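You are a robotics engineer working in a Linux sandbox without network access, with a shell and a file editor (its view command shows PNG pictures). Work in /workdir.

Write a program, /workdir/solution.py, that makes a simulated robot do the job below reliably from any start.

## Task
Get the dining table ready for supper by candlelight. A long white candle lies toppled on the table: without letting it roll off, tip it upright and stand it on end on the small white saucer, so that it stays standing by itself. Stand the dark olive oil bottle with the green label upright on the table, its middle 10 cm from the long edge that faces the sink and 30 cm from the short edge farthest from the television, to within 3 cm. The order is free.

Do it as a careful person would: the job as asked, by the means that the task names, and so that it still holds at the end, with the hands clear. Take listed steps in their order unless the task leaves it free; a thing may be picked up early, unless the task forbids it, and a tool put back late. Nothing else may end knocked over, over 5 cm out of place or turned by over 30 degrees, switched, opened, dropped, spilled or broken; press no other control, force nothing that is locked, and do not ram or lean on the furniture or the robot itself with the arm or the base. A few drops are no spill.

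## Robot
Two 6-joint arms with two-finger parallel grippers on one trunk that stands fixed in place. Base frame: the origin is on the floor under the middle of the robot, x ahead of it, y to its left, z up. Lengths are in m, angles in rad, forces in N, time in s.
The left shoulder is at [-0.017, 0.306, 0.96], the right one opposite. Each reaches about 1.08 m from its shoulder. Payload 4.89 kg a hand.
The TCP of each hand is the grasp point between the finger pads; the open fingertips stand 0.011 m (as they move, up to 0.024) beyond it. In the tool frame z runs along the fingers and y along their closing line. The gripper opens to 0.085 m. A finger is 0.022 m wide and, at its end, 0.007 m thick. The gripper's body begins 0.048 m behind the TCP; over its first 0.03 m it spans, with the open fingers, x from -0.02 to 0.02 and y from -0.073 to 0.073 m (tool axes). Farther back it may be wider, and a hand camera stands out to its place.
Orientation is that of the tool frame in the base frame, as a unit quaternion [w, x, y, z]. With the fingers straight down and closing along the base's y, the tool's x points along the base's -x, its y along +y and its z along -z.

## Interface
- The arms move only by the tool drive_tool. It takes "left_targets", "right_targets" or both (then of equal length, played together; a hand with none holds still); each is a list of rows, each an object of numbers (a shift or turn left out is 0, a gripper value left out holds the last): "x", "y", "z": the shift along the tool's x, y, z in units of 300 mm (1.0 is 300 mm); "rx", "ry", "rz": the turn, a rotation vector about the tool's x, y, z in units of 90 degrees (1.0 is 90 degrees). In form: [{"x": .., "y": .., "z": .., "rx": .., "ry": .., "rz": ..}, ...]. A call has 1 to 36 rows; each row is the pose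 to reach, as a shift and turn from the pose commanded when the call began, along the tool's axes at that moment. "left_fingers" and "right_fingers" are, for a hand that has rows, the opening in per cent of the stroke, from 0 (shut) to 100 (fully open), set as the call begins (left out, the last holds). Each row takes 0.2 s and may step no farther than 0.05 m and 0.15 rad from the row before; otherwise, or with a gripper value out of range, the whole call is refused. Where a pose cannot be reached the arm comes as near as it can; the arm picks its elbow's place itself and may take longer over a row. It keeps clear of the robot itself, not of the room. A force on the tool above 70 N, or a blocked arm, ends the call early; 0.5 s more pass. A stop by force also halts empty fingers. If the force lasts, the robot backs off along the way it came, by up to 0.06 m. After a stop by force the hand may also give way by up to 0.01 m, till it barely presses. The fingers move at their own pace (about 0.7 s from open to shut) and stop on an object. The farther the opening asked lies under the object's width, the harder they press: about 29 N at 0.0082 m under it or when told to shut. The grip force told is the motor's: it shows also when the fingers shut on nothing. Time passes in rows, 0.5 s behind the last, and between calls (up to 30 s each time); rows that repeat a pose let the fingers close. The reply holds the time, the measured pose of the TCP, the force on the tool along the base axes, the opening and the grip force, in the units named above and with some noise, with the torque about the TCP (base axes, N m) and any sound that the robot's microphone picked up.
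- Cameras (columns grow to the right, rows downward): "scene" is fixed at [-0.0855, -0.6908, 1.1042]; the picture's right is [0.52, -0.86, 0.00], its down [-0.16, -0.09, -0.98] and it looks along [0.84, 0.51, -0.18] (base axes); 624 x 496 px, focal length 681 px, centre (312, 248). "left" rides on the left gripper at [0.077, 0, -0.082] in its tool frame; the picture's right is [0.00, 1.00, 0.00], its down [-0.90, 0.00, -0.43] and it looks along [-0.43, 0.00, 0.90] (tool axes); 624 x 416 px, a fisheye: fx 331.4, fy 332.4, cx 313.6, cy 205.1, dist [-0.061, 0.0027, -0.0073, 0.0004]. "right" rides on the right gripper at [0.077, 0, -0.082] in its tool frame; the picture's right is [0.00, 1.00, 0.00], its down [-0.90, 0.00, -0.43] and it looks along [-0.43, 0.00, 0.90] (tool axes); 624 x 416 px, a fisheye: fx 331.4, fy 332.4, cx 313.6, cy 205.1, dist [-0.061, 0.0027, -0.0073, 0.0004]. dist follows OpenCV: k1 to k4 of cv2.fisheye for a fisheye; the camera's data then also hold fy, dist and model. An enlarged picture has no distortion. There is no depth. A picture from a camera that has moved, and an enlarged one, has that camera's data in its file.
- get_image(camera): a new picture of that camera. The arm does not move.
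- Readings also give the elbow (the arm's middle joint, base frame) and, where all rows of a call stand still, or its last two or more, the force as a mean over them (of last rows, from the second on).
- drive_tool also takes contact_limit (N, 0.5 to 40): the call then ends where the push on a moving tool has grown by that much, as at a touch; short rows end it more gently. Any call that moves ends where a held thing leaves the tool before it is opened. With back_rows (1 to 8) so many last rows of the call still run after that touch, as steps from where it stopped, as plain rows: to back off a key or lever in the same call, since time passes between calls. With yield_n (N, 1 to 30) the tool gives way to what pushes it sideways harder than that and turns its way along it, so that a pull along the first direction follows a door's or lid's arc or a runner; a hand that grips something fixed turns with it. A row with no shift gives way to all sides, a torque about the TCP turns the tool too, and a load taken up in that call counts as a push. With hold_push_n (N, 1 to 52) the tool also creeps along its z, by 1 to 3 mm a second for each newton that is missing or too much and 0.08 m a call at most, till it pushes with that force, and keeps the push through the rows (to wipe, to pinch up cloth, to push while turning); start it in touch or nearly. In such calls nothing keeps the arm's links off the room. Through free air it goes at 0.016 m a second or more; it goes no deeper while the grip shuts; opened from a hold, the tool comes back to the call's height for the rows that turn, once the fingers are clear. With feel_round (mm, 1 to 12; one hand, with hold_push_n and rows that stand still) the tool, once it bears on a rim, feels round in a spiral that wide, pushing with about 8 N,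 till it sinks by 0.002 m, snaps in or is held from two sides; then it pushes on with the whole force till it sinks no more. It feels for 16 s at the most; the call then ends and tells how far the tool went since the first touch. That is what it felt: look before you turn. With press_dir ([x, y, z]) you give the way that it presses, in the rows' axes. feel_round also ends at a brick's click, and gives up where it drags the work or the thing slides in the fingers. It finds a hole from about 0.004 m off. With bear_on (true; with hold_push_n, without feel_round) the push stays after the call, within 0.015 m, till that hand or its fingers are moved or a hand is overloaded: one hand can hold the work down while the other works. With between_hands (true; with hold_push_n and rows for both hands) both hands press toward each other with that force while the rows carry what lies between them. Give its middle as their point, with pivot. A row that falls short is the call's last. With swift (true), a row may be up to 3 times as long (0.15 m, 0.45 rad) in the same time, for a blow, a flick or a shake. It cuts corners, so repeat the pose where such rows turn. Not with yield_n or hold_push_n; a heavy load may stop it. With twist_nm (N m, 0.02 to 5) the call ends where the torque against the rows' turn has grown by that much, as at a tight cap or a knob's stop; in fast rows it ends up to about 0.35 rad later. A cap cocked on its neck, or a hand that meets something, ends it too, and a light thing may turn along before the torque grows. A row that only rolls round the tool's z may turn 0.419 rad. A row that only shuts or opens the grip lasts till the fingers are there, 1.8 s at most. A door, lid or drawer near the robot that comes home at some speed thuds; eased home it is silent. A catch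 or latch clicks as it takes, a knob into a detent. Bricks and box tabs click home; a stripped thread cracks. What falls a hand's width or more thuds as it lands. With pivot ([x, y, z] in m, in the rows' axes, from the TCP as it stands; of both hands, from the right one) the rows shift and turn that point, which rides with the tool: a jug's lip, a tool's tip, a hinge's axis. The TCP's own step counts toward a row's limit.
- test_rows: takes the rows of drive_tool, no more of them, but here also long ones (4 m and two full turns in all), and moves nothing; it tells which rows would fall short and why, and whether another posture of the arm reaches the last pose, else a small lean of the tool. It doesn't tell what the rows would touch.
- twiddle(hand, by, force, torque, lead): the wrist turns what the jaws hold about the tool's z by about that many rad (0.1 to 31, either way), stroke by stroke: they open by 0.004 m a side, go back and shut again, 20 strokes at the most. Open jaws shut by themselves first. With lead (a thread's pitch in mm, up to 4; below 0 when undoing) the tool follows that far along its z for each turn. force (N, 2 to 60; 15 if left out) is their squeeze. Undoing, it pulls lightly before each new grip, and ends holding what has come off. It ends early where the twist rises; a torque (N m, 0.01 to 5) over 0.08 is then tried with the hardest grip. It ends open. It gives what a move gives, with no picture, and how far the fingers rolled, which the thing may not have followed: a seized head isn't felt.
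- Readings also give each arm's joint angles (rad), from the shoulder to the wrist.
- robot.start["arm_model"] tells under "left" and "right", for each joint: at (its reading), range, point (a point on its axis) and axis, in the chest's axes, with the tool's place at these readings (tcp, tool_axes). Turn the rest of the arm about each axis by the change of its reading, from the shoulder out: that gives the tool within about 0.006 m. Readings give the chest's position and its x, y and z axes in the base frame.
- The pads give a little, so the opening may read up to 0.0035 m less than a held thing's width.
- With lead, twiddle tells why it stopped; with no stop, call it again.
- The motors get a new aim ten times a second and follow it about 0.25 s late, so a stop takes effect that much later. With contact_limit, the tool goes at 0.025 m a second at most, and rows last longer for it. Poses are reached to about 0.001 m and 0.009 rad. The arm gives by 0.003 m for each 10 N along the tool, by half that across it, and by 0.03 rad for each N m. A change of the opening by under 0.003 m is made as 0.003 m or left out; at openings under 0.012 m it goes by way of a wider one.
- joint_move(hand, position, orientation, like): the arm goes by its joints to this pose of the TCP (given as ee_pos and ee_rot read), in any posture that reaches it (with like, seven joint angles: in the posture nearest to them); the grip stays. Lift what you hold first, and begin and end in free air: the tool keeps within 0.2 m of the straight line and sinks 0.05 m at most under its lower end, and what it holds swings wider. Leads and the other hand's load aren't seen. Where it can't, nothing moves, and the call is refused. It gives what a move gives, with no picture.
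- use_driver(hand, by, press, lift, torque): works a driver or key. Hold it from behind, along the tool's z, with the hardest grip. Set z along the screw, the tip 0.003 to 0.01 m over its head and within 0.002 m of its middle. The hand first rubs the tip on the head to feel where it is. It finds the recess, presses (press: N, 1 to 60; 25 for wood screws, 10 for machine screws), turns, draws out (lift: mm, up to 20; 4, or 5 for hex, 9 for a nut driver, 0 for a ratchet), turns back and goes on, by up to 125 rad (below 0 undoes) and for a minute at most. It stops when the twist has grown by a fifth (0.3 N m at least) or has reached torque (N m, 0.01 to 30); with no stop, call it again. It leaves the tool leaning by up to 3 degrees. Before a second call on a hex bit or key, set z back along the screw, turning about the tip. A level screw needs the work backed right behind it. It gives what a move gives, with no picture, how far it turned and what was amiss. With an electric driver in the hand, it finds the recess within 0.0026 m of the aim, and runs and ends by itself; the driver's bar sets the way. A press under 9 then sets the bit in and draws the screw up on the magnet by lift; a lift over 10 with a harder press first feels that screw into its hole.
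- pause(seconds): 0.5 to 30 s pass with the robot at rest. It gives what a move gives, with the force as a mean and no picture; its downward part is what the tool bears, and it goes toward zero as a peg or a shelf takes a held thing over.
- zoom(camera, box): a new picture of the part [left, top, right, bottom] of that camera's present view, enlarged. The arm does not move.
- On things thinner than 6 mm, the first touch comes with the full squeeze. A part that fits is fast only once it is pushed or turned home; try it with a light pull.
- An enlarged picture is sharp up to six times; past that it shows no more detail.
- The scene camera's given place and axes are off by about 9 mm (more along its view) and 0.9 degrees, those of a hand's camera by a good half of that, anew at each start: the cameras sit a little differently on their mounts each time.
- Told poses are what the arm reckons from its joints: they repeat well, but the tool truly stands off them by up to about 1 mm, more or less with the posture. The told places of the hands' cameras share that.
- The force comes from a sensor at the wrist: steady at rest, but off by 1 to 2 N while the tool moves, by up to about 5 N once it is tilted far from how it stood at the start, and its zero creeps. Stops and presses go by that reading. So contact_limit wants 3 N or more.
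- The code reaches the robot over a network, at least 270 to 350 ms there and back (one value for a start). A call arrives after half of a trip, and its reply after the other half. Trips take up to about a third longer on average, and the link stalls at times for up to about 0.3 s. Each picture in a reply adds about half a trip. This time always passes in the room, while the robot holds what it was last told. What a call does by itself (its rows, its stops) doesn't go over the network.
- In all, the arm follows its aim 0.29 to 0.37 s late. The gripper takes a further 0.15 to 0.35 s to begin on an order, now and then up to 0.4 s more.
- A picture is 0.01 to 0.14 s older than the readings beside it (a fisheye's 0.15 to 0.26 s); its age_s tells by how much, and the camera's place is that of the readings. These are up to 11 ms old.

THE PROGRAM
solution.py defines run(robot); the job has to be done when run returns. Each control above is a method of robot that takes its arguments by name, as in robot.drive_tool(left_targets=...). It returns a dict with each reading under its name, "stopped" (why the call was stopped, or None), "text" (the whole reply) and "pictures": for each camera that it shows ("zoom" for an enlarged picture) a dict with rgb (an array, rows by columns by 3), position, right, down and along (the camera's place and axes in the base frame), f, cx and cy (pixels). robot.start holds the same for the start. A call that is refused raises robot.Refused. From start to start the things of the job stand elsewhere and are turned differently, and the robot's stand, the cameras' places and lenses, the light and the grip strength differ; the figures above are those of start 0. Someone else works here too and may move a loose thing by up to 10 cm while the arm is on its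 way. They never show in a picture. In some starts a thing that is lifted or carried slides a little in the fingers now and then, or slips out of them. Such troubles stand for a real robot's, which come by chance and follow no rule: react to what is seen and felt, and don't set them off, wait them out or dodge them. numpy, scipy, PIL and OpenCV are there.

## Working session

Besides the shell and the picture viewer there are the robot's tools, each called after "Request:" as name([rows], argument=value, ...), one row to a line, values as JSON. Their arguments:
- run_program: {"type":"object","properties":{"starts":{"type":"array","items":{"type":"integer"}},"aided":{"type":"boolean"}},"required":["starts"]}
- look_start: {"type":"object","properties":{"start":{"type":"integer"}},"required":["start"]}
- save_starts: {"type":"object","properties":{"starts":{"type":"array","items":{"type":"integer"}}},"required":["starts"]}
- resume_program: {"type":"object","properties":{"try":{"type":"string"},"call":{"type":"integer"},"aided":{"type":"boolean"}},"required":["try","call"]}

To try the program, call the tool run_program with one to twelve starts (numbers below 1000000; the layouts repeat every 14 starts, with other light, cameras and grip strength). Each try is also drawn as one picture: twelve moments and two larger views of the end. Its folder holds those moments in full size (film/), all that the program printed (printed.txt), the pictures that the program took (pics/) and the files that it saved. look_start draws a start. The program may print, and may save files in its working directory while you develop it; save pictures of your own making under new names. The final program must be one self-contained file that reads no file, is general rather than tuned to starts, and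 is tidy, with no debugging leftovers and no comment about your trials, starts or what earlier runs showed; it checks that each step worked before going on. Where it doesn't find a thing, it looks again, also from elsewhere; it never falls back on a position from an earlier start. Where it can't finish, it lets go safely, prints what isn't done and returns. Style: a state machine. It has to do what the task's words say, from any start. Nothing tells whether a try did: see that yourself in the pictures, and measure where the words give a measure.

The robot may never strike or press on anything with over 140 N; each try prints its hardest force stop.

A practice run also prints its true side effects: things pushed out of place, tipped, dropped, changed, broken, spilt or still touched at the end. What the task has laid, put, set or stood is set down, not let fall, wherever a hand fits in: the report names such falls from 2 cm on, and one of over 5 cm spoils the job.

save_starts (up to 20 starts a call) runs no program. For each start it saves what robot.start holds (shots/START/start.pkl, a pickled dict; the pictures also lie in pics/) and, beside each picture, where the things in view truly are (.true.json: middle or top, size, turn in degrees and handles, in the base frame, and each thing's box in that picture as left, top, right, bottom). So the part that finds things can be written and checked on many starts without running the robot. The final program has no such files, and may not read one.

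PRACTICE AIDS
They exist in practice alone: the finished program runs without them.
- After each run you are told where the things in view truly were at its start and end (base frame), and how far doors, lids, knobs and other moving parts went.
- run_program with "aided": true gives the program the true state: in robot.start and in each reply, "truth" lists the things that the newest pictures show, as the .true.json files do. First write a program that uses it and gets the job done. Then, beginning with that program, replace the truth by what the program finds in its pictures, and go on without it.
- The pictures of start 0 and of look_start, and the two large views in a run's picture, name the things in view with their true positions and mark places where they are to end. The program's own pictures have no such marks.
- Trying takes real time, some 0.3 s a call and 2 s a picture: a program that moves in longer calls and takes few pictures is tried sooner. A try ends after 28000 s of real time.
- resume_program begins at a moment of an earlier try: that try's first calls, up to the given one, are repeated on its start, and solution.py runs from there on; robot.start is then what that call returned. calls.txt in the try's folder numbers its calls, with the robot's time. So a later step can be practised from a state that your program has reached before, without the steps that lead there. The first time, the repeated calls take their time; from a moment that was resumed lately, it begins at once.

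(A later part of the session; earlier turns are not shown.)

```bash
cd /workdir; cat src/30_vision.py src/40_things.py
```

```text
# ------------------------------------------------------------------ pictures

class View:
    """A picture, its camera's pose, and what stands in front of the things in it."""

    def __init__(self, hand, picture, mount):
        self.hand, self.size = hand, picture["rgb"].shape[1::-1]
        self.told = pose(picture["position"], np.column_stack([picture[key] for key in ("right", "down", "along")]))
        self.focal = np.array([picture["f"], picture.get("fy", picture["f"])])
        self.centre = np.array([picture["cx"], picture["cy"]]) - 0.5
        self.angles = np.linspace(0, 1.5, 600)
        self.radii = np.tan(self.angles)
        self.widest = 1.3
        if picture.get("model") == "fisheye":
            self.radii = self.angles * np.polyval([*picture["dist"][::-1], 1], self.angles ** 2)
            self.widest = 0.95
        rgb = picture["rgb"].astype(np.float32) + 4
        rgb /= np.percentile(rgb[::4, ::4], 90, axis=(0, 1)).astype(np.float32)
        self.grey = rgb.mean(-1)
        self.dark = 1 - np.sqrt(self.grey)
        self.green = (rgb[..., 1] - rgb[..., [0, 2]].mean(-1)) / (rgb[..., 1] + 0.1)
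        self.cover = np.full((self.size[1] // 4 + 1, self.size[0] // 4 + 1), np.inf)
        self.remount(mount)

    def remount(self, mount):
        """Correct the told pose by a shift and a turn along the camera's own axes."""
        self.frame = self.told @ pose(mount[:3], turn(mount[3:]))
        self.eye = self.frame[:3, 3]

    def project(self, points):
        local = (points - self.eye) @ self.frame[:3, :3]
        aside = np.maximum(norm(local[..., :2]), 1e-9)
        angle = np.arctan2(aside, local[..., 2])
        radius = np.where(angle < self.widest, np.interp(angle, self.angles, self.radii), 100.0)
        return self.centre + self.focal * local[..., :2] * (radius / aside)[..., None]

    def rays(self, pixels):
        offset = (pixels - self.centre) / self.focal
        angle = np.interp(norm(offset), self.radii, self.angles)[..., None]
        return np.concatenate([unit(offset) * np.sin(angle), np.cos(angle)], -1) @ self.frame[:3, :3].T

    def on_level(self, pixels, height):
        rays = self.rays(pixels)
        return self.eye + rays * (height - self.eye[2]) / rays[..., 2:]

    def hide_behind(self, centres, radii):
        rows, columns = np.indices(self.cover.shape)
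        rays = self.rays(4.0 * np.stack([columns, rows], -1))
        for offset, radius in zip(centres - self.eye, radii):
            if norm(offset) > radius + 0.01:
                behind = rays @ offset > np.sqrt(offset @ offset - radius ** 2)
                self.cover[behind] = np.minimum(self.cover[behind], norm(offset))

    def sample(self, image, points):
        """The image's values at points in space; NaN where they are hidden or out of the picture."""
        pixels = self.project(points)
        inside = np.all((pixels >= 1) & (pixels <= np.array(self.size) - 2), -1)
        pixels[~inside] = 0
        cells = np.rint(pixels / 4).astype(int)
        seen = inside & (self.cover[cells[..., 1], cells[..., 0]] > norm(points - self.eye))
        return np.where(seen, map_coordinates(image, [pixels[..., 1], pixels[..., 0]], order=1), np.nan)


def level_grid(centre, half, step):
    """Points on a level square; rows go along y and columns along x."""
    ticks = np.arange(-half, half + step / 2, step)
    x, y = np.meshgrid(ticks, ticks)
    return centre + np.stack([x, y, np.zeros_like(x)], -1)


def smooth(image, sigma):
    """Gaussian blur that leaves out NaNs."""
    known = np.isfinite(image)
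    total, weight = (cv2.GaussianBlur(part.astype(np.float32), (0, 0), sigma) for part in (np.nan_to_num(image), known))
    return np.where(known, total / np.maximum(weight, 1e-6), np.nan)


def speckle(view, grid):
    """The fine pattern of the table's top as the view shows it on the grid, at even contrast."""
    image = view.sample(view.grey, grid)
    detail = smooth(image, 1.0) - smooth(image, 3.5)
    return (detail / np.sqrt(smooth(detail ** 2, 6) + 1e-4)).astype(np.float32)


def matches(first, second, patch=40, search=22):
    """Places (column, row) where patches of one pattern lie in the other."""
    filled, pairs = np.nan_to_num(second), []
    for row, column in itertools.product(range(search, len(first) - patch - search, 24), repeat=2):
        piece = first[row:row + patch, column:column + patch]
        if np.isnan(piece).any():
            continue
        area = filled[row - search:row + patch + search, column - search:column + patch + search]
        fit = cv2.matchTemplate(area, piece, cv2.TM_CCORR) / patch ** 2
        _, peak, _, (x, y) = cv2.minMaxLoc(fit)
        rival = cv2.circle(fit.copy(), (x, y), 4, 0, -1).max()
        if peak > max(0.35, 1.5 * rival) and 0 < x < 2 * search and 0 < y < 2 * search:
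            fine = [0.5 * (a - b) / (a + b - 2 * peak) for a, b in (fit[y, [x - 1, x + 1]], fit[[y - 1, y + 1], x])]
            here = np.array([column, row]) + (patch - 1) / 2
            pairs.append((here, here + (x - search, y - search) + fine))
    return np.reshape(pairs, (-1, 2, 2))


def calibrate(views, centre, mounts):
    """Find from the granite's pattern how the cameras sit on their mounts. Returns the table's height, or None."""
    step = 0.0015
    grid = level_grid(centre, 0.48, step)
    patterns = [speckle(view, grid) for view in views]
    ties = []
    for a, b in itertools.combinations(range(len(views)), 2):
        points = grid[0, 0] + step * np.pad(matches(patterns[a], patterns[b]), ((0, 0), (0, 0), (0, 1)))
        ties.append([(views[k], views[k].project(points[:, side])) for side, k in enumerate((a, b))])

    def gaps(values):
        for view in views:
            view.remount(values[1:].reshape(2, 6)[HANDS.index(view.hand)])
        return np.concatenate([np.subtract(*[view.on_level(pixels, values[0]) for view, pixels in tie])[:, :2]
                               for tie in ties])

    usual = np.concatenate([[TABLE_HEIGHT], np.zeros(12)])
    spread = np.concatenate([[0.02], np.tile(np.repeat([0.004, 0.007], 3), 2)])
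    values = np.concatenate([[centre[2]], *[mounts[hand] for hand in HANDS]])
    for tolerance in (0.004, 0.0006):
        values = least_squares(lambda v: np.concatenate([gaps(v).ravel() / tolerance, 0.5 * (v - usual) / spread]),
                               values, loss="cauchy", x_scale=spread).x
    if np.sum(norm(gaps(values)) < 0.002) < 20:
        return None
    mounts.update(zip(HANDS, values[1:].reshape(2, 6)))
    return values[0]


def mean_seen(values, axis=0):
    """Mean of the values that are not NaN, or 0 if there are none."""
    return np.nansum(values, axis) / np.maximum(np.isfinite(values).sum(axis), 1)


def narrow_down(score, count, rounds):
    """Search the cube from -1 to 1 on ever finer grids; `score` rates many tries at a given spacing."""
    ticks = np.linspace(-1, 1, 9 if count < 4 else 5)
    offsets, best, reach = np.array(list(itertools.product(ticks, repeat=count))), np.zeros(count), 1.0
    for _ in range(rounds):
        tries = best + reach * offsets
        best = tries[np.argmax(score(tries, reach * (ticks[1] - ticks[0])))]
        reach *= 1.5 * (ticks[1] - ticks[0])
    return best


def contrast(view, cue, points, outward, gap):
    """How well each stretch of points lies on an edge whose inside is more "grey", "dark", "green" or "plain"."""
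    probe = outward * np.maximum(gap, 1.2 * norm(points - view.eye) / view.focal[0])[..., None]
    image = view.grey if cue == "plain" else getattr(view, cue)
    inside, outside = view.sample(image, points - probe), view.sample(image, points + probe)
    if cue == "plain":
        return np.mean(abs(inside - outside), -1) - np.mean(abs(np.diff(inside)), -1)
    return np.mean(inside - outside, -1)


def find_table(views, centre):
    """The frame of the table's corner by the robot, or None: the views agree on the top and not beside it."""
    step = 0.002
    grid = level_grid(centre, 0.56, step)
    patterns = [speckle(view, grid) for view in views]
    agreement = np.array([smooth(a * b, 3) for a, b in itertools.combinations(patterns, 2)])
    vote = (mean_seen(np.clip(agreement, 0, 0.6) - 0.25) * (norm(grid - centre) < 0.56)).astype(np.float32)
    middle, area, rough = (len(grid) - 1) / 2, 0.06, None
    for angle in bearing(centre) + np.radians(np.arange(-110, 31, 1.0)):
        turned = cv2.warpAffine(vote, cv2.getRotationMatrix2D((middle, middle), np.degrees(angle), 1), vote.shape)
        sums = turned[::-1, ::-1].cumsum(0).cumsum(1)[::-1, ::-1] * step ** 2 / 0.35
        _, total, _, corner = cv2.minMaxLoc(np.ascontiguousarray(sums))
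        if total > area:
            axes = turn(UP * angle)
            area, rough = total, pose(centre + axes[:, :2] @ ((np.array(corner) - middle) * step + 0.01), axes)
    return rough


def fit_table(views, rough):
    """Set the frame on the table's two edges, as seen from over the top. None where the edges don't show."""
    span = np.array([0.024, 0.024, 0.06])
    stretches = np.linspace(0.02, 0.50, 96).reshape(12, 8, 1)

    def edges(tries, gap):
        corners = apply(rough, flat(tries * span))[:, None, None]
        u = heading(bearing(rough[:3, 0]) + tries[:, 2] * span[2])[:, None, None]
        for side, (along, inward) in enumerate(((np.cross(UP, u), u), (u, np.cross(UP, u)))):
            above = [view for view in views if apply(np.linalg.inv(rough), view.eye)[side] > 0] or views
            steps = [contrast(view, "grey", corners + stretches * along, -inward, gap) for view in above]
            yield mean_seen(np.clip(np.concatenate(steps, 1), -0.1, 0.4), 1)

    best = narrow_down(lambda tries, spacing: sum(edges(tries, 0.002 + 0.02 * spacing)), 3, 4)
    if min(edges(best[None], 0.004)) < 0.08:
        return None
    return rough @ pose(flat(best * span), turn(UP * best[2] * span[2]))


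def measure_table(views, centre, mounts):
    """Set the cameras' mounts right and return the table's frame, or None."""
    if len(views) < 2:
        return None
    top = calibrate(views, centre, mounts)
    rough = None if top is None else find_table(views, flat(centre) + UP * top)
    return None if rough is None else fit_table(views, rough)


class Eyes:
    """The cameras on the two hands."""

    def __init__(self, body):
        self.body, self.mounts = body, {hand: np.zeros(6) for hand in HANDS}

    def develop(self, hand, picture):
        view = View(hand, picture, self.mounts[hand])
        for arm in HANDS:
            view.hide_behind(*self.body.spheres(arm))
        return view

    def look(self, hand):
        return self.develop(hand, self.body.robot.get_image(camera=hand)["pictures"][hand])

    def zoom(self, view, point, radius):
        """An enlarged picture of what lies round a point, for a view whose camera has not moved since."""
        middle, half = view.project(point), radius * view.focal[0] / norm(point - view.eye)
        box = np.clip([middle - half, middle + half], 0, view.size)
        if np.diff(box, axis=0).min() < 40:
            return view
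        reply = self.body.robot.zoom(camera=view.hand, box=box.astype(int).ravel().tolist())
        return self.develop(view.hand, reply["pictures"]["zoom"])


# ------------------------------------------------------------------ finding the things

GRID_STEP = 0.003


def consensus(values, axis, doubt):
    """Mean of the values that are not NaN, drawn toward 0 where they are few."""
    return np.nansum(values, axis) / (np.isfinite(values).sum(axis) + doubt)


def stretches(low, high, count):
    return np.linspace(low, high, 6 * count).reshape(count, 6)


def side_contrast(view, cue, feet, axes, heights, radius, gap):
    """Contrast along both flanks of round things, for each thing and each row of `heights`."""
    axes = axes[:, None, None]
    middles = feet[:, None, None] + heights[..., None] * axes
    across = np.cross(axes, middles - view.eye)
    flank = radius / np.sqrt(np.maximum(1 - (radius / norm(across)) ** 2, 0.1))[..., None]
    return np.concatenate([contrast(view, cue, middles + flank * way, way, gap)
                           for way in (unit(across), -unit(across))], 1)


def ring_contrast(view, cue, middles, outward, radius, gap, part):
    """Contrast along a circle whose axis is `outward`.

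    The part is the "whole" circle, the "near" arc of a band's border, or the arc that bounds an "end".
    """
    middles, outward = middles[:, None, None], outward[:, None, None]
    sideways = unit(np.cross(outward, middles - view.eye))
    away = np.cross(sideways, outward)
    if part == "end":
        away = away * np.sign(np.sum((view.eye - middles) * outward, -1, keepdims=True))
    angles = {"whole": stretches(0, 6.2, 12), "near": np.pi + stretches(-1, 1, 3), "end": stretches(-1, 1, 2)}[part]
    spokes = np.cos(angles)[..., None] * away + np.sin(angles)[..., None] * sideways
    points = middles + radius * spokes
    normals = unit(np.cross(np.cross(outward, spokes), points - view.eye))
    outside = {"whole": spokes, "near": outward, "end": spokes + outward}[part]
    return contrast(view, cue, points, normals * np.sign(np.sum(normals * outside, -1, keepdims=True)), gap)


def candle_edges(view, feet, axes, gap):
    return np.concatenate([
        side_contrast(view, "plain", feet, axes, stretches(0.003, CANDLE_LENGTH - 0.003, 8), CANDLE_RADIUS, gap),
        ring_contrast(view, "plain", feet, -axes, CANDLE_RADIUS, gap, "end"),
        ring_contrast(view, "plain", feet + CANDLE_LENGTH * axes, axes, CANDLE_RADIUS, gap, "end")], 1)


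def saucer_edges(view, feet, axes, gap):
    return ring_contrast(view, "plain", feet + SAUCER_RIM * axes, axes, SAUCER_RADIUS, gap, "whole")


def bottle_edges(view, feet, axes, gap):
    body = np.concatenate([stretches(0.008, LABEL[0] - 0.005, 2), stretches(LABEL[1] + 0.005, 0.200, 2)])
    return np.concatenate([
        side_contrast(view, "green", feet, axes, stretches(LABEL[0] + 0.003, LABEL[1] - 0.003, 3), BOTTLE_RADIUS, 2 * gap),
        side_contrast(view, "dark", feet, axes, body, BOTTLE_RADIUS, gap),
        ring_contrast(view, "dark", feet, -axes, BOTTLE_RADIUS, gap, "end"),
        ring_contrast(view, "dark", feet + LABEL[0] * axes, axes, BOTTLE_RADIUS, gap, "near"),
        ring_contrast(view, "dark", feet + LABEL[1] * axes, -axes, BOTTLE_RADIUS, gap, "near")], 1)


def fit_rod(views, edges, rod, shifts, turns=(), pivot=0.0):
    """Move a rod within the given shifts and turns till its outline lies on the pictures' edges.

    Returns the rod, and the share of the outline in sight that shows an edge.
    """
    shifts, turns = np.reshape(shifts, (-1, 3)), np.reshape(turns, (-1, 3))

    def placed(tries):
        axes = Rotation.from_rotvec(tries[:, len(shifts):] @ turns).apply(rod.axis)
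        return rod.at(pivot) + tries[:, :len(shifts)] @ shifts - pivot * axes, axes

    def strength(tries, gap):
        return np.concatenate([edges(view, *placed(tries), gap) for view in views], 1)

    def score(tries, spacing):
        steps = strength(tries, min(0.5 * spacing * norm(shifts).max(), 0.006))
        return consensus(steps / (abs(steps) + 0.25), 1, 4)

    best = narrow_down(score, len(shifts) + len(turns), 5)[None]
    steps = strength(best, 0.0015)
    return Rod(*(part[0] for part in placed(best))), np.sum(steps > 0.08) / max(np.isfinite(steps).sum(), 8)


def fit_standing(views, edges, foot, reach):
    return fit_rod(views, edges, Rod(foot, UP), reach * np.eye(3)[:2])


def fit_lying_candle(views, guess):
    shifts = [0.016 * guess.axis, 0.010 * np.cross(UP, guess.axis)]
    return fit_rod(views, candle_edges, guess, shifts, 0.12 * UP, CANDLE_LENGTH / 2)


def filtered(image, kernel):
    return cv2.filter2D(image.astype(np.float32), -1, (kernel / kernel.sum()).astype(np.float32))


def peaks(scores, least, count=3, apart=12):
    """Indices of the highest scores that lie some cells apart in the last two dimensions."""
    scores = scores.copy()
    for _ in range(count):
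        *_, row, column = index = np.unravel_index(np.argmax(scores), scores.shape)
        if scores[index] < least:
            return
        yield index
        scores[..., max(row - apart, 0):row + apart, max(column - apart, 0):column + apart] = -np.inf


def first_sure(fits, least):
    return next((rod for rod, support in fits if support >= least), None)


def whiteness(views, grid):
    """How bright the grid's points are, and how bright the darkest specks round them."""
    images = np.array([view.sample(view.grey, grid) for view in views])
    with_specks = [cv2.erode(np.nan_to_num(image, nan=9), np.ones((3, 3))) + 0 * image for image in images]
    return mean_seen(images), mean_seen(with_specks)


def find_saucer(views, grid, allowed, sure=0.6):
    """A plain white disc of the saucer's size."""
    radius = norm(level_grid(np.zeros(3), 0.075, GRID_STEP))
    bright, plain = whiteness(views, grid + UP * SAUCER_RIM)
    scores = filtered(plain, abs(radius - 0.04) < 0.016) - filtered(bright, abs(radius - SAUCER_RADIUS - 0.008) < 0.005)
    return first_sure((fit_standing(views, saucer_edges, grid[index], 0.015) for index in peaks(scores * allowed, 0.2)), sure)


def find_standing_bottle(views, grid, allowed, sure=0.55):
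    """A dark column with a green band."""
    def shade(image, heights):
        return mean_seen([view.sample(getattr(view, image), grid + UP * height) for view in views for height in heights])

    band = np.clip(4 * shade("green", np.linspace(*LABEL, 5)[1:-1]), 0, 1)
    scores = smooth(band * shade("dark", (0.015, 0.045, 0.17, 0.21)), 3)
    return first_sure((fit_standing(views, bottle_edges, grid[index], 0.03) for index in peaks(scores * allowed, 0.3)), sure)


def find_lying_candle(views, grid, allowed):
    """A plain white bar of the candle's size; either end may come out as its foot."""
    offsets = level_grid(np.zeros(3), CANDLE_LENGTH / 2 + 0.021, GRID_STEP)
    bright, plain = whiteness(views, grid + UP * CANDLE_RADIUS)
    axes, scores = heading(np.radians(np.arange(0, 180, 5.0))), []
    for axis in axes:
        beyond, across = abs(offsets @ axis) - CANDLE_LENGTH / 2, offsets @ np.cross(UP, axis)
        middle, left, right = ((beyond < 0) & (abs(across - side) < 0.004) for side in (0, -0.016, 0.016))
        ends = (abs(beyond - 0.012) < 0.008) & (abs(across) < 0.006)
        scores.append(filtered(plain, middle) - np.max([filtered(bright, part) for part in (left, right, ends)], 0))
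    guesses = (Rod(grid[row, column] + UP * CANDLE_RADIUS - axes[k] * CANDLE_LENGTH / 2, axes[k])
               for k, row, column in peaks(np.array(scores) * allowed, 0.01))
    return first_sure((fit_lying_candle(views, guess) for guess in guesses), 0.6)


def wick_sign(view, candle):
    """How much more clearly a thin pale line stands out from the candle's top than from its foot."""
    signs = []
    for heights in (CANDLE_LENGTH + np.linspace(0.003, 0.009, 9), -np.linspace(0.003, 0.009, 9)):
        across = unit(np.cross(candle.axis, candle.at(heights[0]) - view.eye))
        lines = view.sample(view.grey, candle.at(heights) + np.arange(-10, 11)[:, None, None] * 0.00035 * across)
        left, right = lines[6:-6] - lines[:-12], lines[6:-6] - lines[12:]
        ridge = np.maximum(np.minimum(left, right), -np.maximum(left, right))
        signs.append(np.median(ridge, 1).max())
    return np.nan_to_num(signs[0] - signs[1])


def fit_held_candle(views, guess, tool):
    """The candle between the pads, where it can slide and turn about their closing line."""
    closing = tool[:3, 1]
    shifts = [0.035 * guess.axis, 0.012 * np.cross(closing, guess.axis)]
    return fit_rod(views, candle_edges, guess, shifts, 0.25 * closing, (tool[:3, 3] - guess.foot) @ guess.axis)
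```

```bash
cd /workdir; cat src/50_plans.py src/dev_log.py build.sh; cat runs/008_start9/out.txt | tail -50; ls runs/008_start13
```

```text
# ------------------------------------------------------------------ planning the two moves

BOTTLE_GRIP, BOTTLE_LIFT, BOTTLE_STANDOFF, BOTTLE_RETREAT = 0.175, 0.018, 0.20, 0.10
CANDLE_GRIP, CANDLE_OPENING, CANDLE_STANDOFF, CANDLE_RETREAT = 0.095, 0.046, 0.11, 0.09
CANDLE_HOVER = SAUCER_RIM + 0.016    # height of the candle's foot on its way over the saucer
NO_PLAN = (-1.0, None)


@dataclass
class Layout:
    """Where the table (its frame) and the things of the job are."""
    table: np.ndarray = None
    bottle: Rod = None
    candle: Rod = None
    saucer: Rod = None

    @property
    def top(self):
        return self.table[2, 3]

    @property
    def goal(self):
        return apply(self.table, (*BOTTLE_GOAL, 0))

    def inset(self, points):
        """How far points lie inside the clear part of the table."""
        local = apply(np.linalg.inv(self.table), points)
        return np.minimum(np.minimum(local[..., 0], local[..., 1]), np.minimum(0.56 - local[..., 0], 0.9 - local[..., 1]))

    def things(self, *but):
        """The things as capsules (end, end, radius), without those named."""
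        out = []
        if self.bottle is not None and "bottle" not in but:
            out.append((self.bottle.at(0.02), self.bottle.at(0.21), BOTTLE_RADIUS + 0.002))
            out.append((self.bottle.at(0.21), self.bottle.at(BOTTLE_HEIGHT - 0.012), 0.025))
        if self.candle is not None and "candle" not in but:
            margin = 0.012 if self.candle.lean < 0.5 else 0.0
            out.append((self.candle.foot, self.candle.at(CANDLE_LENGTH), CANDLE_RADIUS + margin))
        if self.saucer is not None and "saucer" not in but:
            ring = self.saucer.at(0.012) + (SAUCER_RADIUS - 0.010) * heading(np.linspace(0, 2 * np.pi, 13))
            out += [(a, b, 0.012) for a, b in zip(ring, ring[1:])]
        return out


def best_option(options, check, limit):
    """Of options (merit so far, cost, plan), the one that is best once `check` has rated its plan: (merit, plan)."""
    best, worth = NO_PLAN, -np.inf
    for merit, cost, plan in sorted(options, key=lambda option: option[1] - option[0])[:limit]:
        if merit - cost > worth:
            merit = min(merit, check(**plan))
            if merit > 0 and merit - cost > worth:
                best, worth = (merit, plan), merit - cost
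    return best


def bottle_pose(foot, yaw, dip, back=0.0):
    """The grip on the bottle's body; `back` draws the hand off and a little up."""
    axes = tool_axes(yaw, dip)
    return pose(foot + UP * (BOTTLE_GRIP + 0.4 * back) - heading(yaw) * back - 0.003 * axes[:, 2], axes)


def bottle_goal(layout):
    """The bottle's place, or a spot just beside it if something is in the way."""
    space = Space(layout.table, None, layout.things("bottle"))
    spots = layout.goal + np.concatenate([np.zeros((1, 3)), 0.016 * heading(np.radians(np.arange(0, 360, 20)))])
    room = np.minimum(space.distance(spots + UP * 0.012) - BOTTLE_RADIUS, 0.03)
    return spots[np.argmax(room - 0.3 * norm(spots - layout.goal))]


def bottle_track(layout, space, start, goal):
    """Corners of a way for the bottle's foot that goes round the other things."""
    shares = np.linspace(0, 1, 12)[:, None]
    middle = (start + goal) / 2
    vias = [middle + (dx, dy, 0) for dx, dy in itertools.product(np.arange(-0.18, 0.19, 0.03), repeat=2)]

    def rate(via):
        points = np.concatenate([start + shares * (via - start), via + shares * (goal - via)])
        gaps = np.minimum(np.minimum(space.distance(points + UP * 0.015), layout.inset(points)) - BOTTLE_RADIUS, 0.045)
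        return gaps.mean() + gaps.min() - 0.05 * (norm(via - start) + norm(goal - via))

    return [start, max(vias, key=rate), goal]


def bottle_carry(track, yaws, dip):
    way = np.cumsum([0] + [norm(b - a) for a, b in zip(track, track[1:])])
    return polyline(*[bottle_pose(foot + UP * BOTTLE_LIFT, yaw, dip)
                      for foot, yaw in zip(track, np.interp(way, (0, max(way[-1], 1e-6)), yaws))])


def plan_bottle(arm, other_arm, layout, goal):
    """The best way to grip the standing bottle from the side and bring it to `goal`: (merit, plan)."""
    space = Space(layout.table, other_arm, layout.things("bottle"))
    track = bottle_track(layout, space, layout.bottle.foot, goal)
    yaws = bearing(track[0] - arm.base) + np.radians(np.arange(-80, 81, 10))

    def merits(foot, back, dip):
        paths = (polyline(bottle_pose(foot, yaw, dip, back), bottle_pose(foot, yaw, dip), step=0.04) for yaw in yaws)
        return [(yaw, space.merit(arm, path, STROKE)) for yaw, path in zip(yaws, paths)]

    def check(track, yaws, dip):
        carry = bottle_carry(track, yaws, dip)
        body = carry[:, None, :3, 3] + UP * np.linspace(0.005 - BOTTLE_GRIP, 0.1, 6)[:, None]
        return min(space.merit(arm, carry[::2], 2 * BOTTLE_RADIUS), (space.distance(body).min() - BOTTLE_RADIUS) / 0.02)

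    options = []
    for preference, dip in enumerate(np.radians((28, 18, 38))):
        takes, leaves = merits(track[0], BOTTLE_STANDOFF, dip), merits(goal, BOTTLE_RETREAT, dip)
        for (first, take), (last, leave) in itertools.product(takes, leaves):
            if min(take, leave) > 0:
                cost = 0.10 * abs(last - first) + 0.05 * abs(first - yaws.mean()) + 0.08 * preference
                options.append((min(take, leave), cost, dict(track=track, yaws=(first, last), dip=dip)))
    return best_option(options, check, 100)


def candle_hold(dip, grip):
    """The candle in the tool frame when the fingertips, leaning by `dip`, just clear its far side."""
    axis = np.array([-np.cos(dip), 0, -np.sin(dip)])
    beyond = np.array([-np.sin(dip), 0, np.cos(dip)])
    lowest = fingertip_reach(2 * CANDLE_RADIUS) * np.cos(dip) + 0.011 * np.sin(dip)
    return Rod(beyond * (lowest + 0.001 - CANDLE_RADIUS) - axis * grip, axis)


def candle_pose(hold, foot, yaw, rise=np.pi / 2):
    """Tool pose that has the held candle's foot at `foot`, its top toward `yaw` and `rise` above level."""
    axes = tool_axes(yaw, np.arctan2(-hold.axis[2], -hold.axis[0]) + np.pi / 2 - rise)
    return pose(foot - axes @ hold.foot, axes)


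def candle_grasp(candle, hold, back=0.0):
    """The grip on a candle that lies; `back` draws the hand up."""
    return candle_pose(hold, candle.foot + UP * back, bearing(candle.axis), np.pi / 2 - candle.lean)


def candle_tipping(candle, hold, stage, yaw):
    """Lift the lying candle, and tip it upright while its foot goes low over the table to `stage`."""
    rise, start = np.pi / 2 - candle.lean, bearing(candle.axis)
    lifted = candle.foot + UP * 0.024
    out = []
    for share in np.linspace(0, 1, 16):
        foot = lifted + min(1.6 * share, 1) * (stage + UP * CANDLE_HOVER - lifted)
        tipped = np.clip(1.25 * share - 0.25, 0, 1)
        out.append(candle_pose(hold, foot, start + share * wrap(yaw - start), rise + tipped * (np.pi / 2 - rise)))
    return np.array(out)


def laden_merit(arm, space, hold, path):
    """Merit of a path for the hand with the candle in it."""
    body = np.array([hold.moved(frame).at(np.linspace(0, CANDLE_LENGTH, 7)) for frame in path])
    room = (space.distance(body).min() - CANDLE_RADIUS) / 0.03
    return min(room, space.merit(arm, path, 2 * CANDLE_RADIUS, pads_on_table=True))


def standing_yaws(arm, space, hold, saucer):
    """Yaws from which the hand can stand the candle on the saucer and draw back: (yaw, merit, cost)."""
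    for offset in np.radians(np.arange(-90, 91, 15)):
        yaw = bearing(saucer.foot - arm.base) + offset
        stand = candle_pose(hold, saucer.at(SAUCER_FLOOR), yaw)
        merit = space.merit(arm, polyline(stand, shifted(stand, -heading(yaw) * CANDLE_RETREAT), step=0.03), CANDLE_OPENING)
        if merit > 0:
            yield yaw, merit, 0.2 * abs(offset)


def plan_candle(arm, other_arm, layout):
    """The best way to pick up the lying candle, tip it and stand it on the saucer: (merit, plan)."""
    space = Space(layout.table, other_arm, layout.things("candle", "saucer"))
    dish = Space(layout.table, other_arm, layout.things("candle", "bottle"))
    candle, saucer = layout.candle, layout.saucer
    stages = saucer.foot + 0.14 * heading(np.radians(np.arange(0, 360, 20)))
    stages = [(stage, 2 * max(0.18 - layout.inset(stage), 0)) for stage in stages
              if layout.inset(stage) > 0.05 and space.distance(stage + UP * 0.05) > 0.06]

    def check(hold, opening, stage, yaw):
        tipping = candle_tipping(candle, hold, stage, yaw)
        over = polyline(tipping[-1], candle_pose(hold, saucer.at(CANDLE_HOVER), yaw), step=0.04)
        return laden_merit(arm, space, hold, np.concatenate([tipping, over]))

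    options = []
    for (lean, dip), (shift, grip) in itertools.product(enumerate(np.radians((25, 33, 15, 5))),
                                                        enumerate((CANDLE_GRIP, 0.115, 0.080, 0.135))):
        hold = candle_hold(dip, grip)
        descent = polyline(candle_grasp(candle, hold, CANDLE_STANDOFF), candle_grasp(candle, hold), step=0.03)
        takes = []
        for opening, margin in ((CANDLE_OPENING, 0.010), (0.030, 0.004)):
            hand = hand_spheres(opening)
            beside = (dish.distance(apply(descent[-1], hand[:, :3])) - hand[:, 3]).min()
            takes.append((min(space.merit(arm, descent, opening, pads_on_table=True), beside / margin, opening / CANDLE_OPENING), opening))
        take, opening = max(takes)
        for yaw, leave, cost in standing_yaws(arm, space, hold, saucer) if take > 0 else ():
            cost += 0.15 * lean + 0.2 * shift + 0.08 * abs(wrap(yaw - bearing(candle.axis)))
            options += [(min(take, leave), cost + exposed, dict(hold=hold, opening=opening, stage=stage, yaw=yaw))
                        for stage, exposed in stages]
    return best_option(options, check, 400)


def plan_standing(arm, other_arm, layout, hold, start):
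    """The best yaw to bring the upright candle from the pose `start` onto the saucer: (merit, plan)."""
    space = Space(layout.table, other_arm, layout.things("candle", "saucer"))

    def check(yaw):
        return laden_merit(arm, space, hold, polyline(start, candle_pose(hold, layout.saucer.at(CANDLE_HOVER), yaw), step=0.03))

    return best_option([(merit, cost + 0.3 * abs(wrap(yaw - bearing(start[:3, 2]))), dict(yaw=yaw))
                        for yaw, merit, cost in standing_yaws(arm, space, hold, layout.saucer)], check, 20)


def plan_aside(arm, other_arm, layout):
    """The best way to set the bottle out of the candle's way for a while: (merit, plan)."""
    plans = [NO_PLAN]
    for place in ((0.28, 0.42), (0.16, 0.46), (0.38, 0.36)):
        aside = replace(layout, bottle=Rod(apply(layout.table, (*place, 0)), UP))
        merit, plan = plan_bottle(arm, other_arm, layout, aside.bottle.foot)
        if plan is not None and norm(aside.bottle.foot - layout.bottle.foot) > 0.04:
            merit = min(merit, plan_candle(arm, other_arm, aside)[0])
            plans.append((merit, plan) if merit > 0 else NO_PLAN)
    return max(plans, key=lambda option: option[0])


def camera_pose(target, yaw, slant, height):
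    """Tool pose whose camera, `height` above `target`, sees it `slant` off the vertical and clear of the fingers."""
    axes = tool_axes(yaw, np.pi / 2 - slant + np.radians(17))
    eye = target + UP * height - heading(yaw) * height * np.tan(slant)
    return pose(eye - axes @ (0.077, 0, -0.082), axes)


import pickle, sys, traceback, time as _time
class Spy:
    """dev only: logs calls, pictures and (in aided runs) the truth"""
    def __init__(self, robot):
        self.robot, self.start, self.Refused, self.log, self.T, self.r, self.job, self.state = robot, robot.start, robot.Refused, [], {}, dict(robot.start), None, ''
        self.note(robot.start)
    def note(self, r):
        self.r.update(r)
        for t in r.get('truth', []): self.T[t['name'] + ('_top' if 'top' in t else '')] = t
    def __getattr__(self, name):
        def call(**k):
            r = getattr(self.robot, name)(**k); self.note(r)
            if name in ('get_image', 'zoom'):
                self.log.append(dict(tag=self.state, cam=k['camera'], zoom=name == 'zoom', pic=r['pictures']['zoom' if name == 'zoom' else k['camera']], truth=dict(self.T), mounts={h: m.copy() for h, m in self.job.eyes.mounts.items()}, table=self.job.layout.table, readings={k: v for k, v in self.r.items() if k not in ('pictures', 'truth', 'text', 'arm_model')}))
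            snd = [l for l in r['text'].split(chr(10)) if 'sound' in l or 'hear' in l or 'microphone' in l]
            if (r.get('stopped') and 'as much as was asked' not in r['stopped']) or snd: print('      !!', r['time'], name, r.get('stopped'), snd)
            return r
        return call
    def report(self):
        j = self.job; L = j.layout; T = self.T; o = []
        for n, N, h in (('bottle', 'olive oil bottle', .144), ('candle', 'candle', .075), ('saucer', 'saucer', .011)):
            rod = getattr(L, n)
            if n == 'candle' and j.holding == 'candle': rod = j.hold.moved(j.body.measured(j.hand))
            if n == 'bottle' and j.holding == 'bottle': rod = Rod(apply(j.body.measured(j.hand), (0, 0, .003)) - UP * BOTTLE_GRIP, UP)
            if N in T: o.append(n[0] + ' ' + (str((1000 * (np.array(T[N]['centre']) - rod.at(h))).round().astype(int)) if rod is not None else 'None ' + str(T[N]['centre'])) + ' t' + str(T[N].get('tilt')))
            else: o.append(n[0] + ' ' + (str(rod.at(h).round(3)) if rod is not None else 'None'))
        h = j.hand or 'left'
        return ' '.join(o) + f" w{self.r[h + '_width']} F{self.r[h + '_contact_force']}"


def run(robot):
    out = sys.stdout; sys.stdout = open('out.txt', 'w', buffering=1); spy = Spy(robot); job = spy.job = Job(spy)
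    def wrap_state(name):
        f = getattr(job, name)
        def g():
            spy.state = name; n = len(spy.log)
            try: return f()
            finally: print(f"{spy.r['time']:.0f} {name} pics {n}-{len(spy.log)}", spy.report())
        g.__name__ = name; setattr(job, name, g)
    for name in STATES: wrap_state(name)
    for name in ('fit_rod', 'wick_sign', 'plan_candle', 'plan_bottle', 'plan_standing'):
        def wrapper(*a, f=globals()[name], name=name, **k):
            r = f(*a, **k)
            if name == 'fit_rod': print('      fit', a[1].__name__, len(a[0]), 'moved', (1000 * (r[0].foot - a[2].foot)).round().astype(int), 'lean %.1f' % np.degrees(r[0].lean), 'support %.2f' % r[1])
            else: print('     ', name, np.round(r if name == 'wick_sign' else r[0], 2))
            return r
        globals()[name] = wrapper
    try: job.run()
    except Exception: traceback.print_exc(file=sys.stdout)
    finally:
        if job.layout.table is not None and 'saucer' in spy.T: print('saucer in table frame', apply(np.linalg.inv(job.layout.table), spy.T['saucer']['centre']).round(4), 'yaw', np.degrees(bearing(job.layout.table[:3, 0])).round(2), 'top', job.layout.top.round(4))
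        pickle.dump(spy.log, open('log.pkl', 'wb')); sys.stdout.close(); sys.stdout = out
STATES = 'measure_table inspect decide reach_candle pick_candle tip_candle bring_candle stand_candle reach_bottle pick_bottle carry_bottle regrip_bottle set_bottle recover'.split()
#!/bin/bash
cd /workdir; cat src/[1-9]0_*.py > final.py
if [ "$1" = dev ]; then cat final.py src/dev_log.py > solution.py; else cp final.py solution.py; fi
python -m pyflakes final.py 2>/dev/null; python -c "import solution" && wc -l final.py
87 pick_candle pics 17-17 b [ 0 -1  0] t1 c [1 1 0] t1 s [ 0  1 -1] t0 w0.018 F[0.4, 0.3, -0.3]
102 tip_candle pics 17-17 b [ 0 -1  0] t1 c [ 1  0 -1] t90 s [ 0  1 -1] t0 w0.018 F[1.8, 0.3, -1.5]
      fit bottle_edges 2 moved [-1  0  0] lean 0.0 support 1.00
      fit saucer_edges 2 moved [0 3 0] lean 0.0 support 0.67
      fit candle_edges 1 moved [ 2 -1  0] lean 0.5 support 0.93
      plan_standing 1.0
      fit bottle_edges 2 moved [ 0 -1  0] lean 0.0 support 1.00
      fit saucer_edges 2 moved [-4  4  0] lean 0.0 support 0.60
      fit candle_edges 1 moved [0 0 0] lean 0.3 support 0.87
108 bring_candle pics 17-23 b [ 0 -1  0] t1 c [ 0  0 -1] t90 s [ 0  1 -1] t0 w0.018 F[2.1, -0.2, -1.5]
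      fit bottle_edges 2 moved [ 0 -1  0] lean 0.0 support 1.00
      fit saucer_edges 2 moved [-3  3  0] lean 0.0 support 0.62
      fit candle_edges 1 moved [0 0 0] lean 0.3 support 0.87
130 stand_candle pics 23-26 b [ 0 -1  0] t1 c [-1  1 -1] t90 s [ 0  1 -1] t0 w0.0464 F[1.9, -0.1, -1.0]
      fit bottle_edges 5 moved [ 17 -12   0] lean 0.0 support 0.83
      fit saucer_edges 5 moved [1 0 0] lean 0.0 support 0.88
      fit candle_edges 2 moved [0 2 0] lean 0.0 support 0.75
154 inspect pics 26-33 b [ 0 -1  0] t1 c [-1  0 -1] t90 s [ 0  1 -1] t0 w0.0852 F[0.5, -0.1, 0.0]
      plan_bottle 0.93
154 decide pics 33-33 b [ 0 -1  0] t1 c [-1  0 -1] t90 s [ 0  1 -1] t0 w0.0852 F[0.5, -0.1, 0.0]
      fit bottle_edges 2 moved [ 0 -1  0] lean 0.0 support 0.95
      fit saucer_edges 2 moved [1 3 0] lean 0.0 support 0.58
      fit saucer_edges 2 moved [9 0 0] lean 0.0 support 0.58
      fit saucer_edges 2 moved [-1  0  0] lean 0.0 support 0.58
      fit saucer_edges 2 moved [ 4 12  0] lean 0.0 support 0.50
      fit bottle_edges 1 moved [1 0 0] lean 0.0 support 0.90
      fit bottle_edges 2 moved [ 0 -1  0] lean 0.0 support 0.93
      fit saucer_edges 2 moved [0 3 0] lean 0.0 support 0.92
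      fit bottle_edges 1 moved [ 0 -1  0] lean 0.0 support 0.85
      fit bottle_edges 2 moved [ 0 -1  0] lean 0.0 support 0.95
      fit saucer_edges 2 moved [1 3 0] lean 0.0 support 0.75
      fit bottle_edges 1 moved [ 0 -1  0] lean 0.0 support 0.89
173 reach_bottle pics 33-39 b [0 0 0] t1 c [-1  0 -1] t90 s [ 0  1 -1] t0 w0.0852 F[1.1, 0.2, 0.3]
      fit bottle_edges 1 moved [ 0 -1  0] lean 0.0 support 0.92
183 pick_bottle pics 39-40 b [0 1 0] t1 c [-1  0 -1] t90 s [ 0  1 -1] t0 w0.0608 F[2.1, 0.5, -8.3]
      fit saucer_edges 1 moved [0 3 0] lean 0.0 support 0.58
      fit saucer_edges 1 moved [ 5 -1  0] lean 0.0 support 0.58
      fit saucer_edges 1 moved [0 0 0] lean 0.0 support 0.67
      fit saucer_edges 1 moved [-2  0  0] lean 0.0 support 0.58
      fit saucer_edges 1 moved [1 3 0] lean 0.0 support 0.92
197 carry_bottle pics 40-42 b [ 0  1 -1] t1 c [-1  0 -1] t90 s [ 0  1 -1] t0 w0.0608 F[1.7, 0.8, -7.8]
215 set_bottle pics 42-42 b [-1 -1 -1] t0 c [-1  0 -1] t90 s [ 0  1 -1] t0 w0.0852 F[2.1, 0.4, -0.2]
      fit bottle_edges 5 moved [  5 -24   0] lean 0.0 support 0.75
      fit saucer_edges 5 moved [1 0 0] lean 0.0 support 0.90
      fit candle_edges 2 moved [0 2 0] lean 0.0 support 0.75
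242 inspect pics 42-49 b [-1  1 -1] t0 c [-1  0 -1] t90 s [ 0  1 -1] t0 w0.0852 F[0.5, 0.1, -0.2]
242 decide pics 49-49 b [-1  1 -1] t0 c [-1  0 -1] t90 s [ 0  1 -1] t0 w0.0852 F[0.5, 0.1, -0.2]
Done: standing the candle on the saucer
Done: standing the bottle in its place
saucer in table frame [0.1008 0.1049 0.0104] yaw -44.38 top 0.7606
calls.txt
film
film.png
log.pkl
out.txt
pics
printed.txt
solution.py
```

View /workdir/runs/008_start13/film.png

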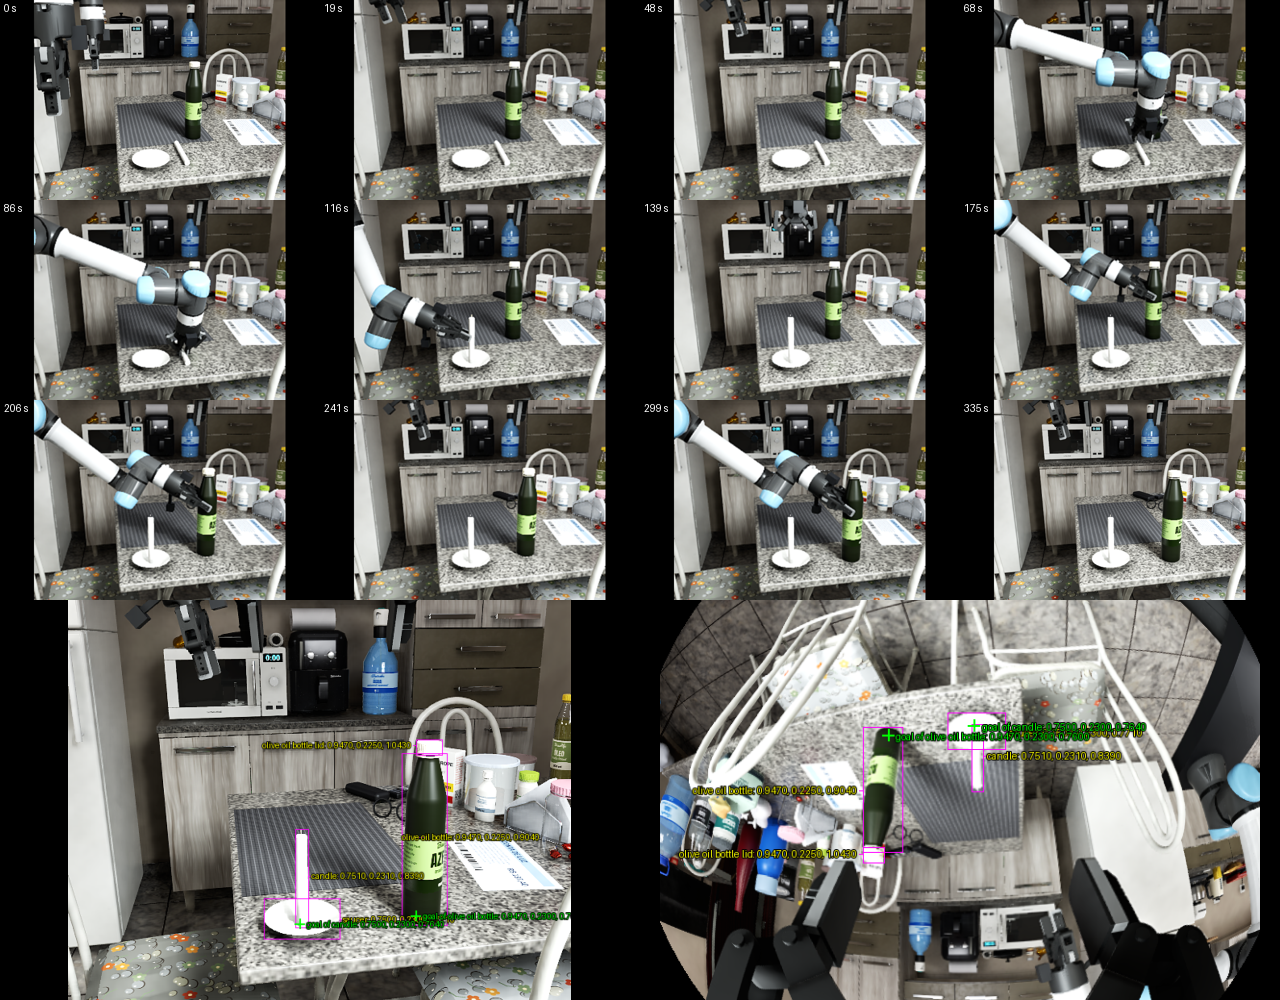

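```bash
cd /workdir; sed -n 85,125p runs/008_start13/calls.txt | cut -c1-260; cat sheet.py
```

```text
85 178.5 s drive_tool
86 179.9 s pause
87 182.1 s drive_tool
88 183.6 s pause
89 184.0 s get_image
90 190.0 s drive_tool
91 191.5 s pause
92 191.9 s get_image
93 194.3 s drive_tool
94 195.8 s pause
95 197.2 s pause
96 202.2 s drive_tool
97 204.1 s drive_tool
98 205.7 s pause
99 208.3 s drive_tool
100 209.7 s pause
101 213.8 s drive_tool
102 214.3 s get_image
103 214.9 s get_image
104 217.0 s drive_tool
105 218.4 s pause
106 223.7 s drive_tool
107 224.1 s get_image
108 228.5 s drive_tool
109 228.9 s get_image
110 233.4 s drive_tool
111 233.8 s get_image
112 238.3 s drive_tool
113 238.8 s get_image
114 239.5 s get_image
115 241.0 s zoom
116 241.6 s zoom
117 245.9 s drive_tool
118 246.3 s get_image
119 246.9 s get_image
120 250.3 s drive_tool
121 250.7 s get_image
122 251.3 s get_image
123 254.4 s drive_tool
124 254.8 s get_image
125 255.4 s get_image
import pickle,sys,cv2,numpy as np
def sheet(ims,name,cols=3,w=624):
    ims=[cv2.resize(i,(w,int(i.shape[0]*w/i.shape[1])),interpolation=cv2.INTER_AREA) for i in ims]
    ims=[np.dstack([i]*3) if i.ndim==2 else i for i in ims]
    rows=[]
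    for k in range(0,len(ims),cols):
        r=ims[k:k+cols]; h=max(i.shape[0] for i in r)
        r=[np.pad(i,((0,h-i.shape[0]),(0,0),(0,0))) for i in r]; r+= [np.zeros_like(r[0])]*(cols-len(r))
        rows.append(np.hstack(r))
    cv2.imwrite(name,np.vstack(rows)[...,::-1])
if __name__=='__main__':
    log=pickle.load(open(sys.argv[1]+'/log.pkl','rb'))
    print([(k,l['tag'],l['cam']) for k,l in enumerate(log)])
    sheet([log[int(k)]['pic']['rgb'] for k in sys.argv[2:]],'pics/t.png')
```

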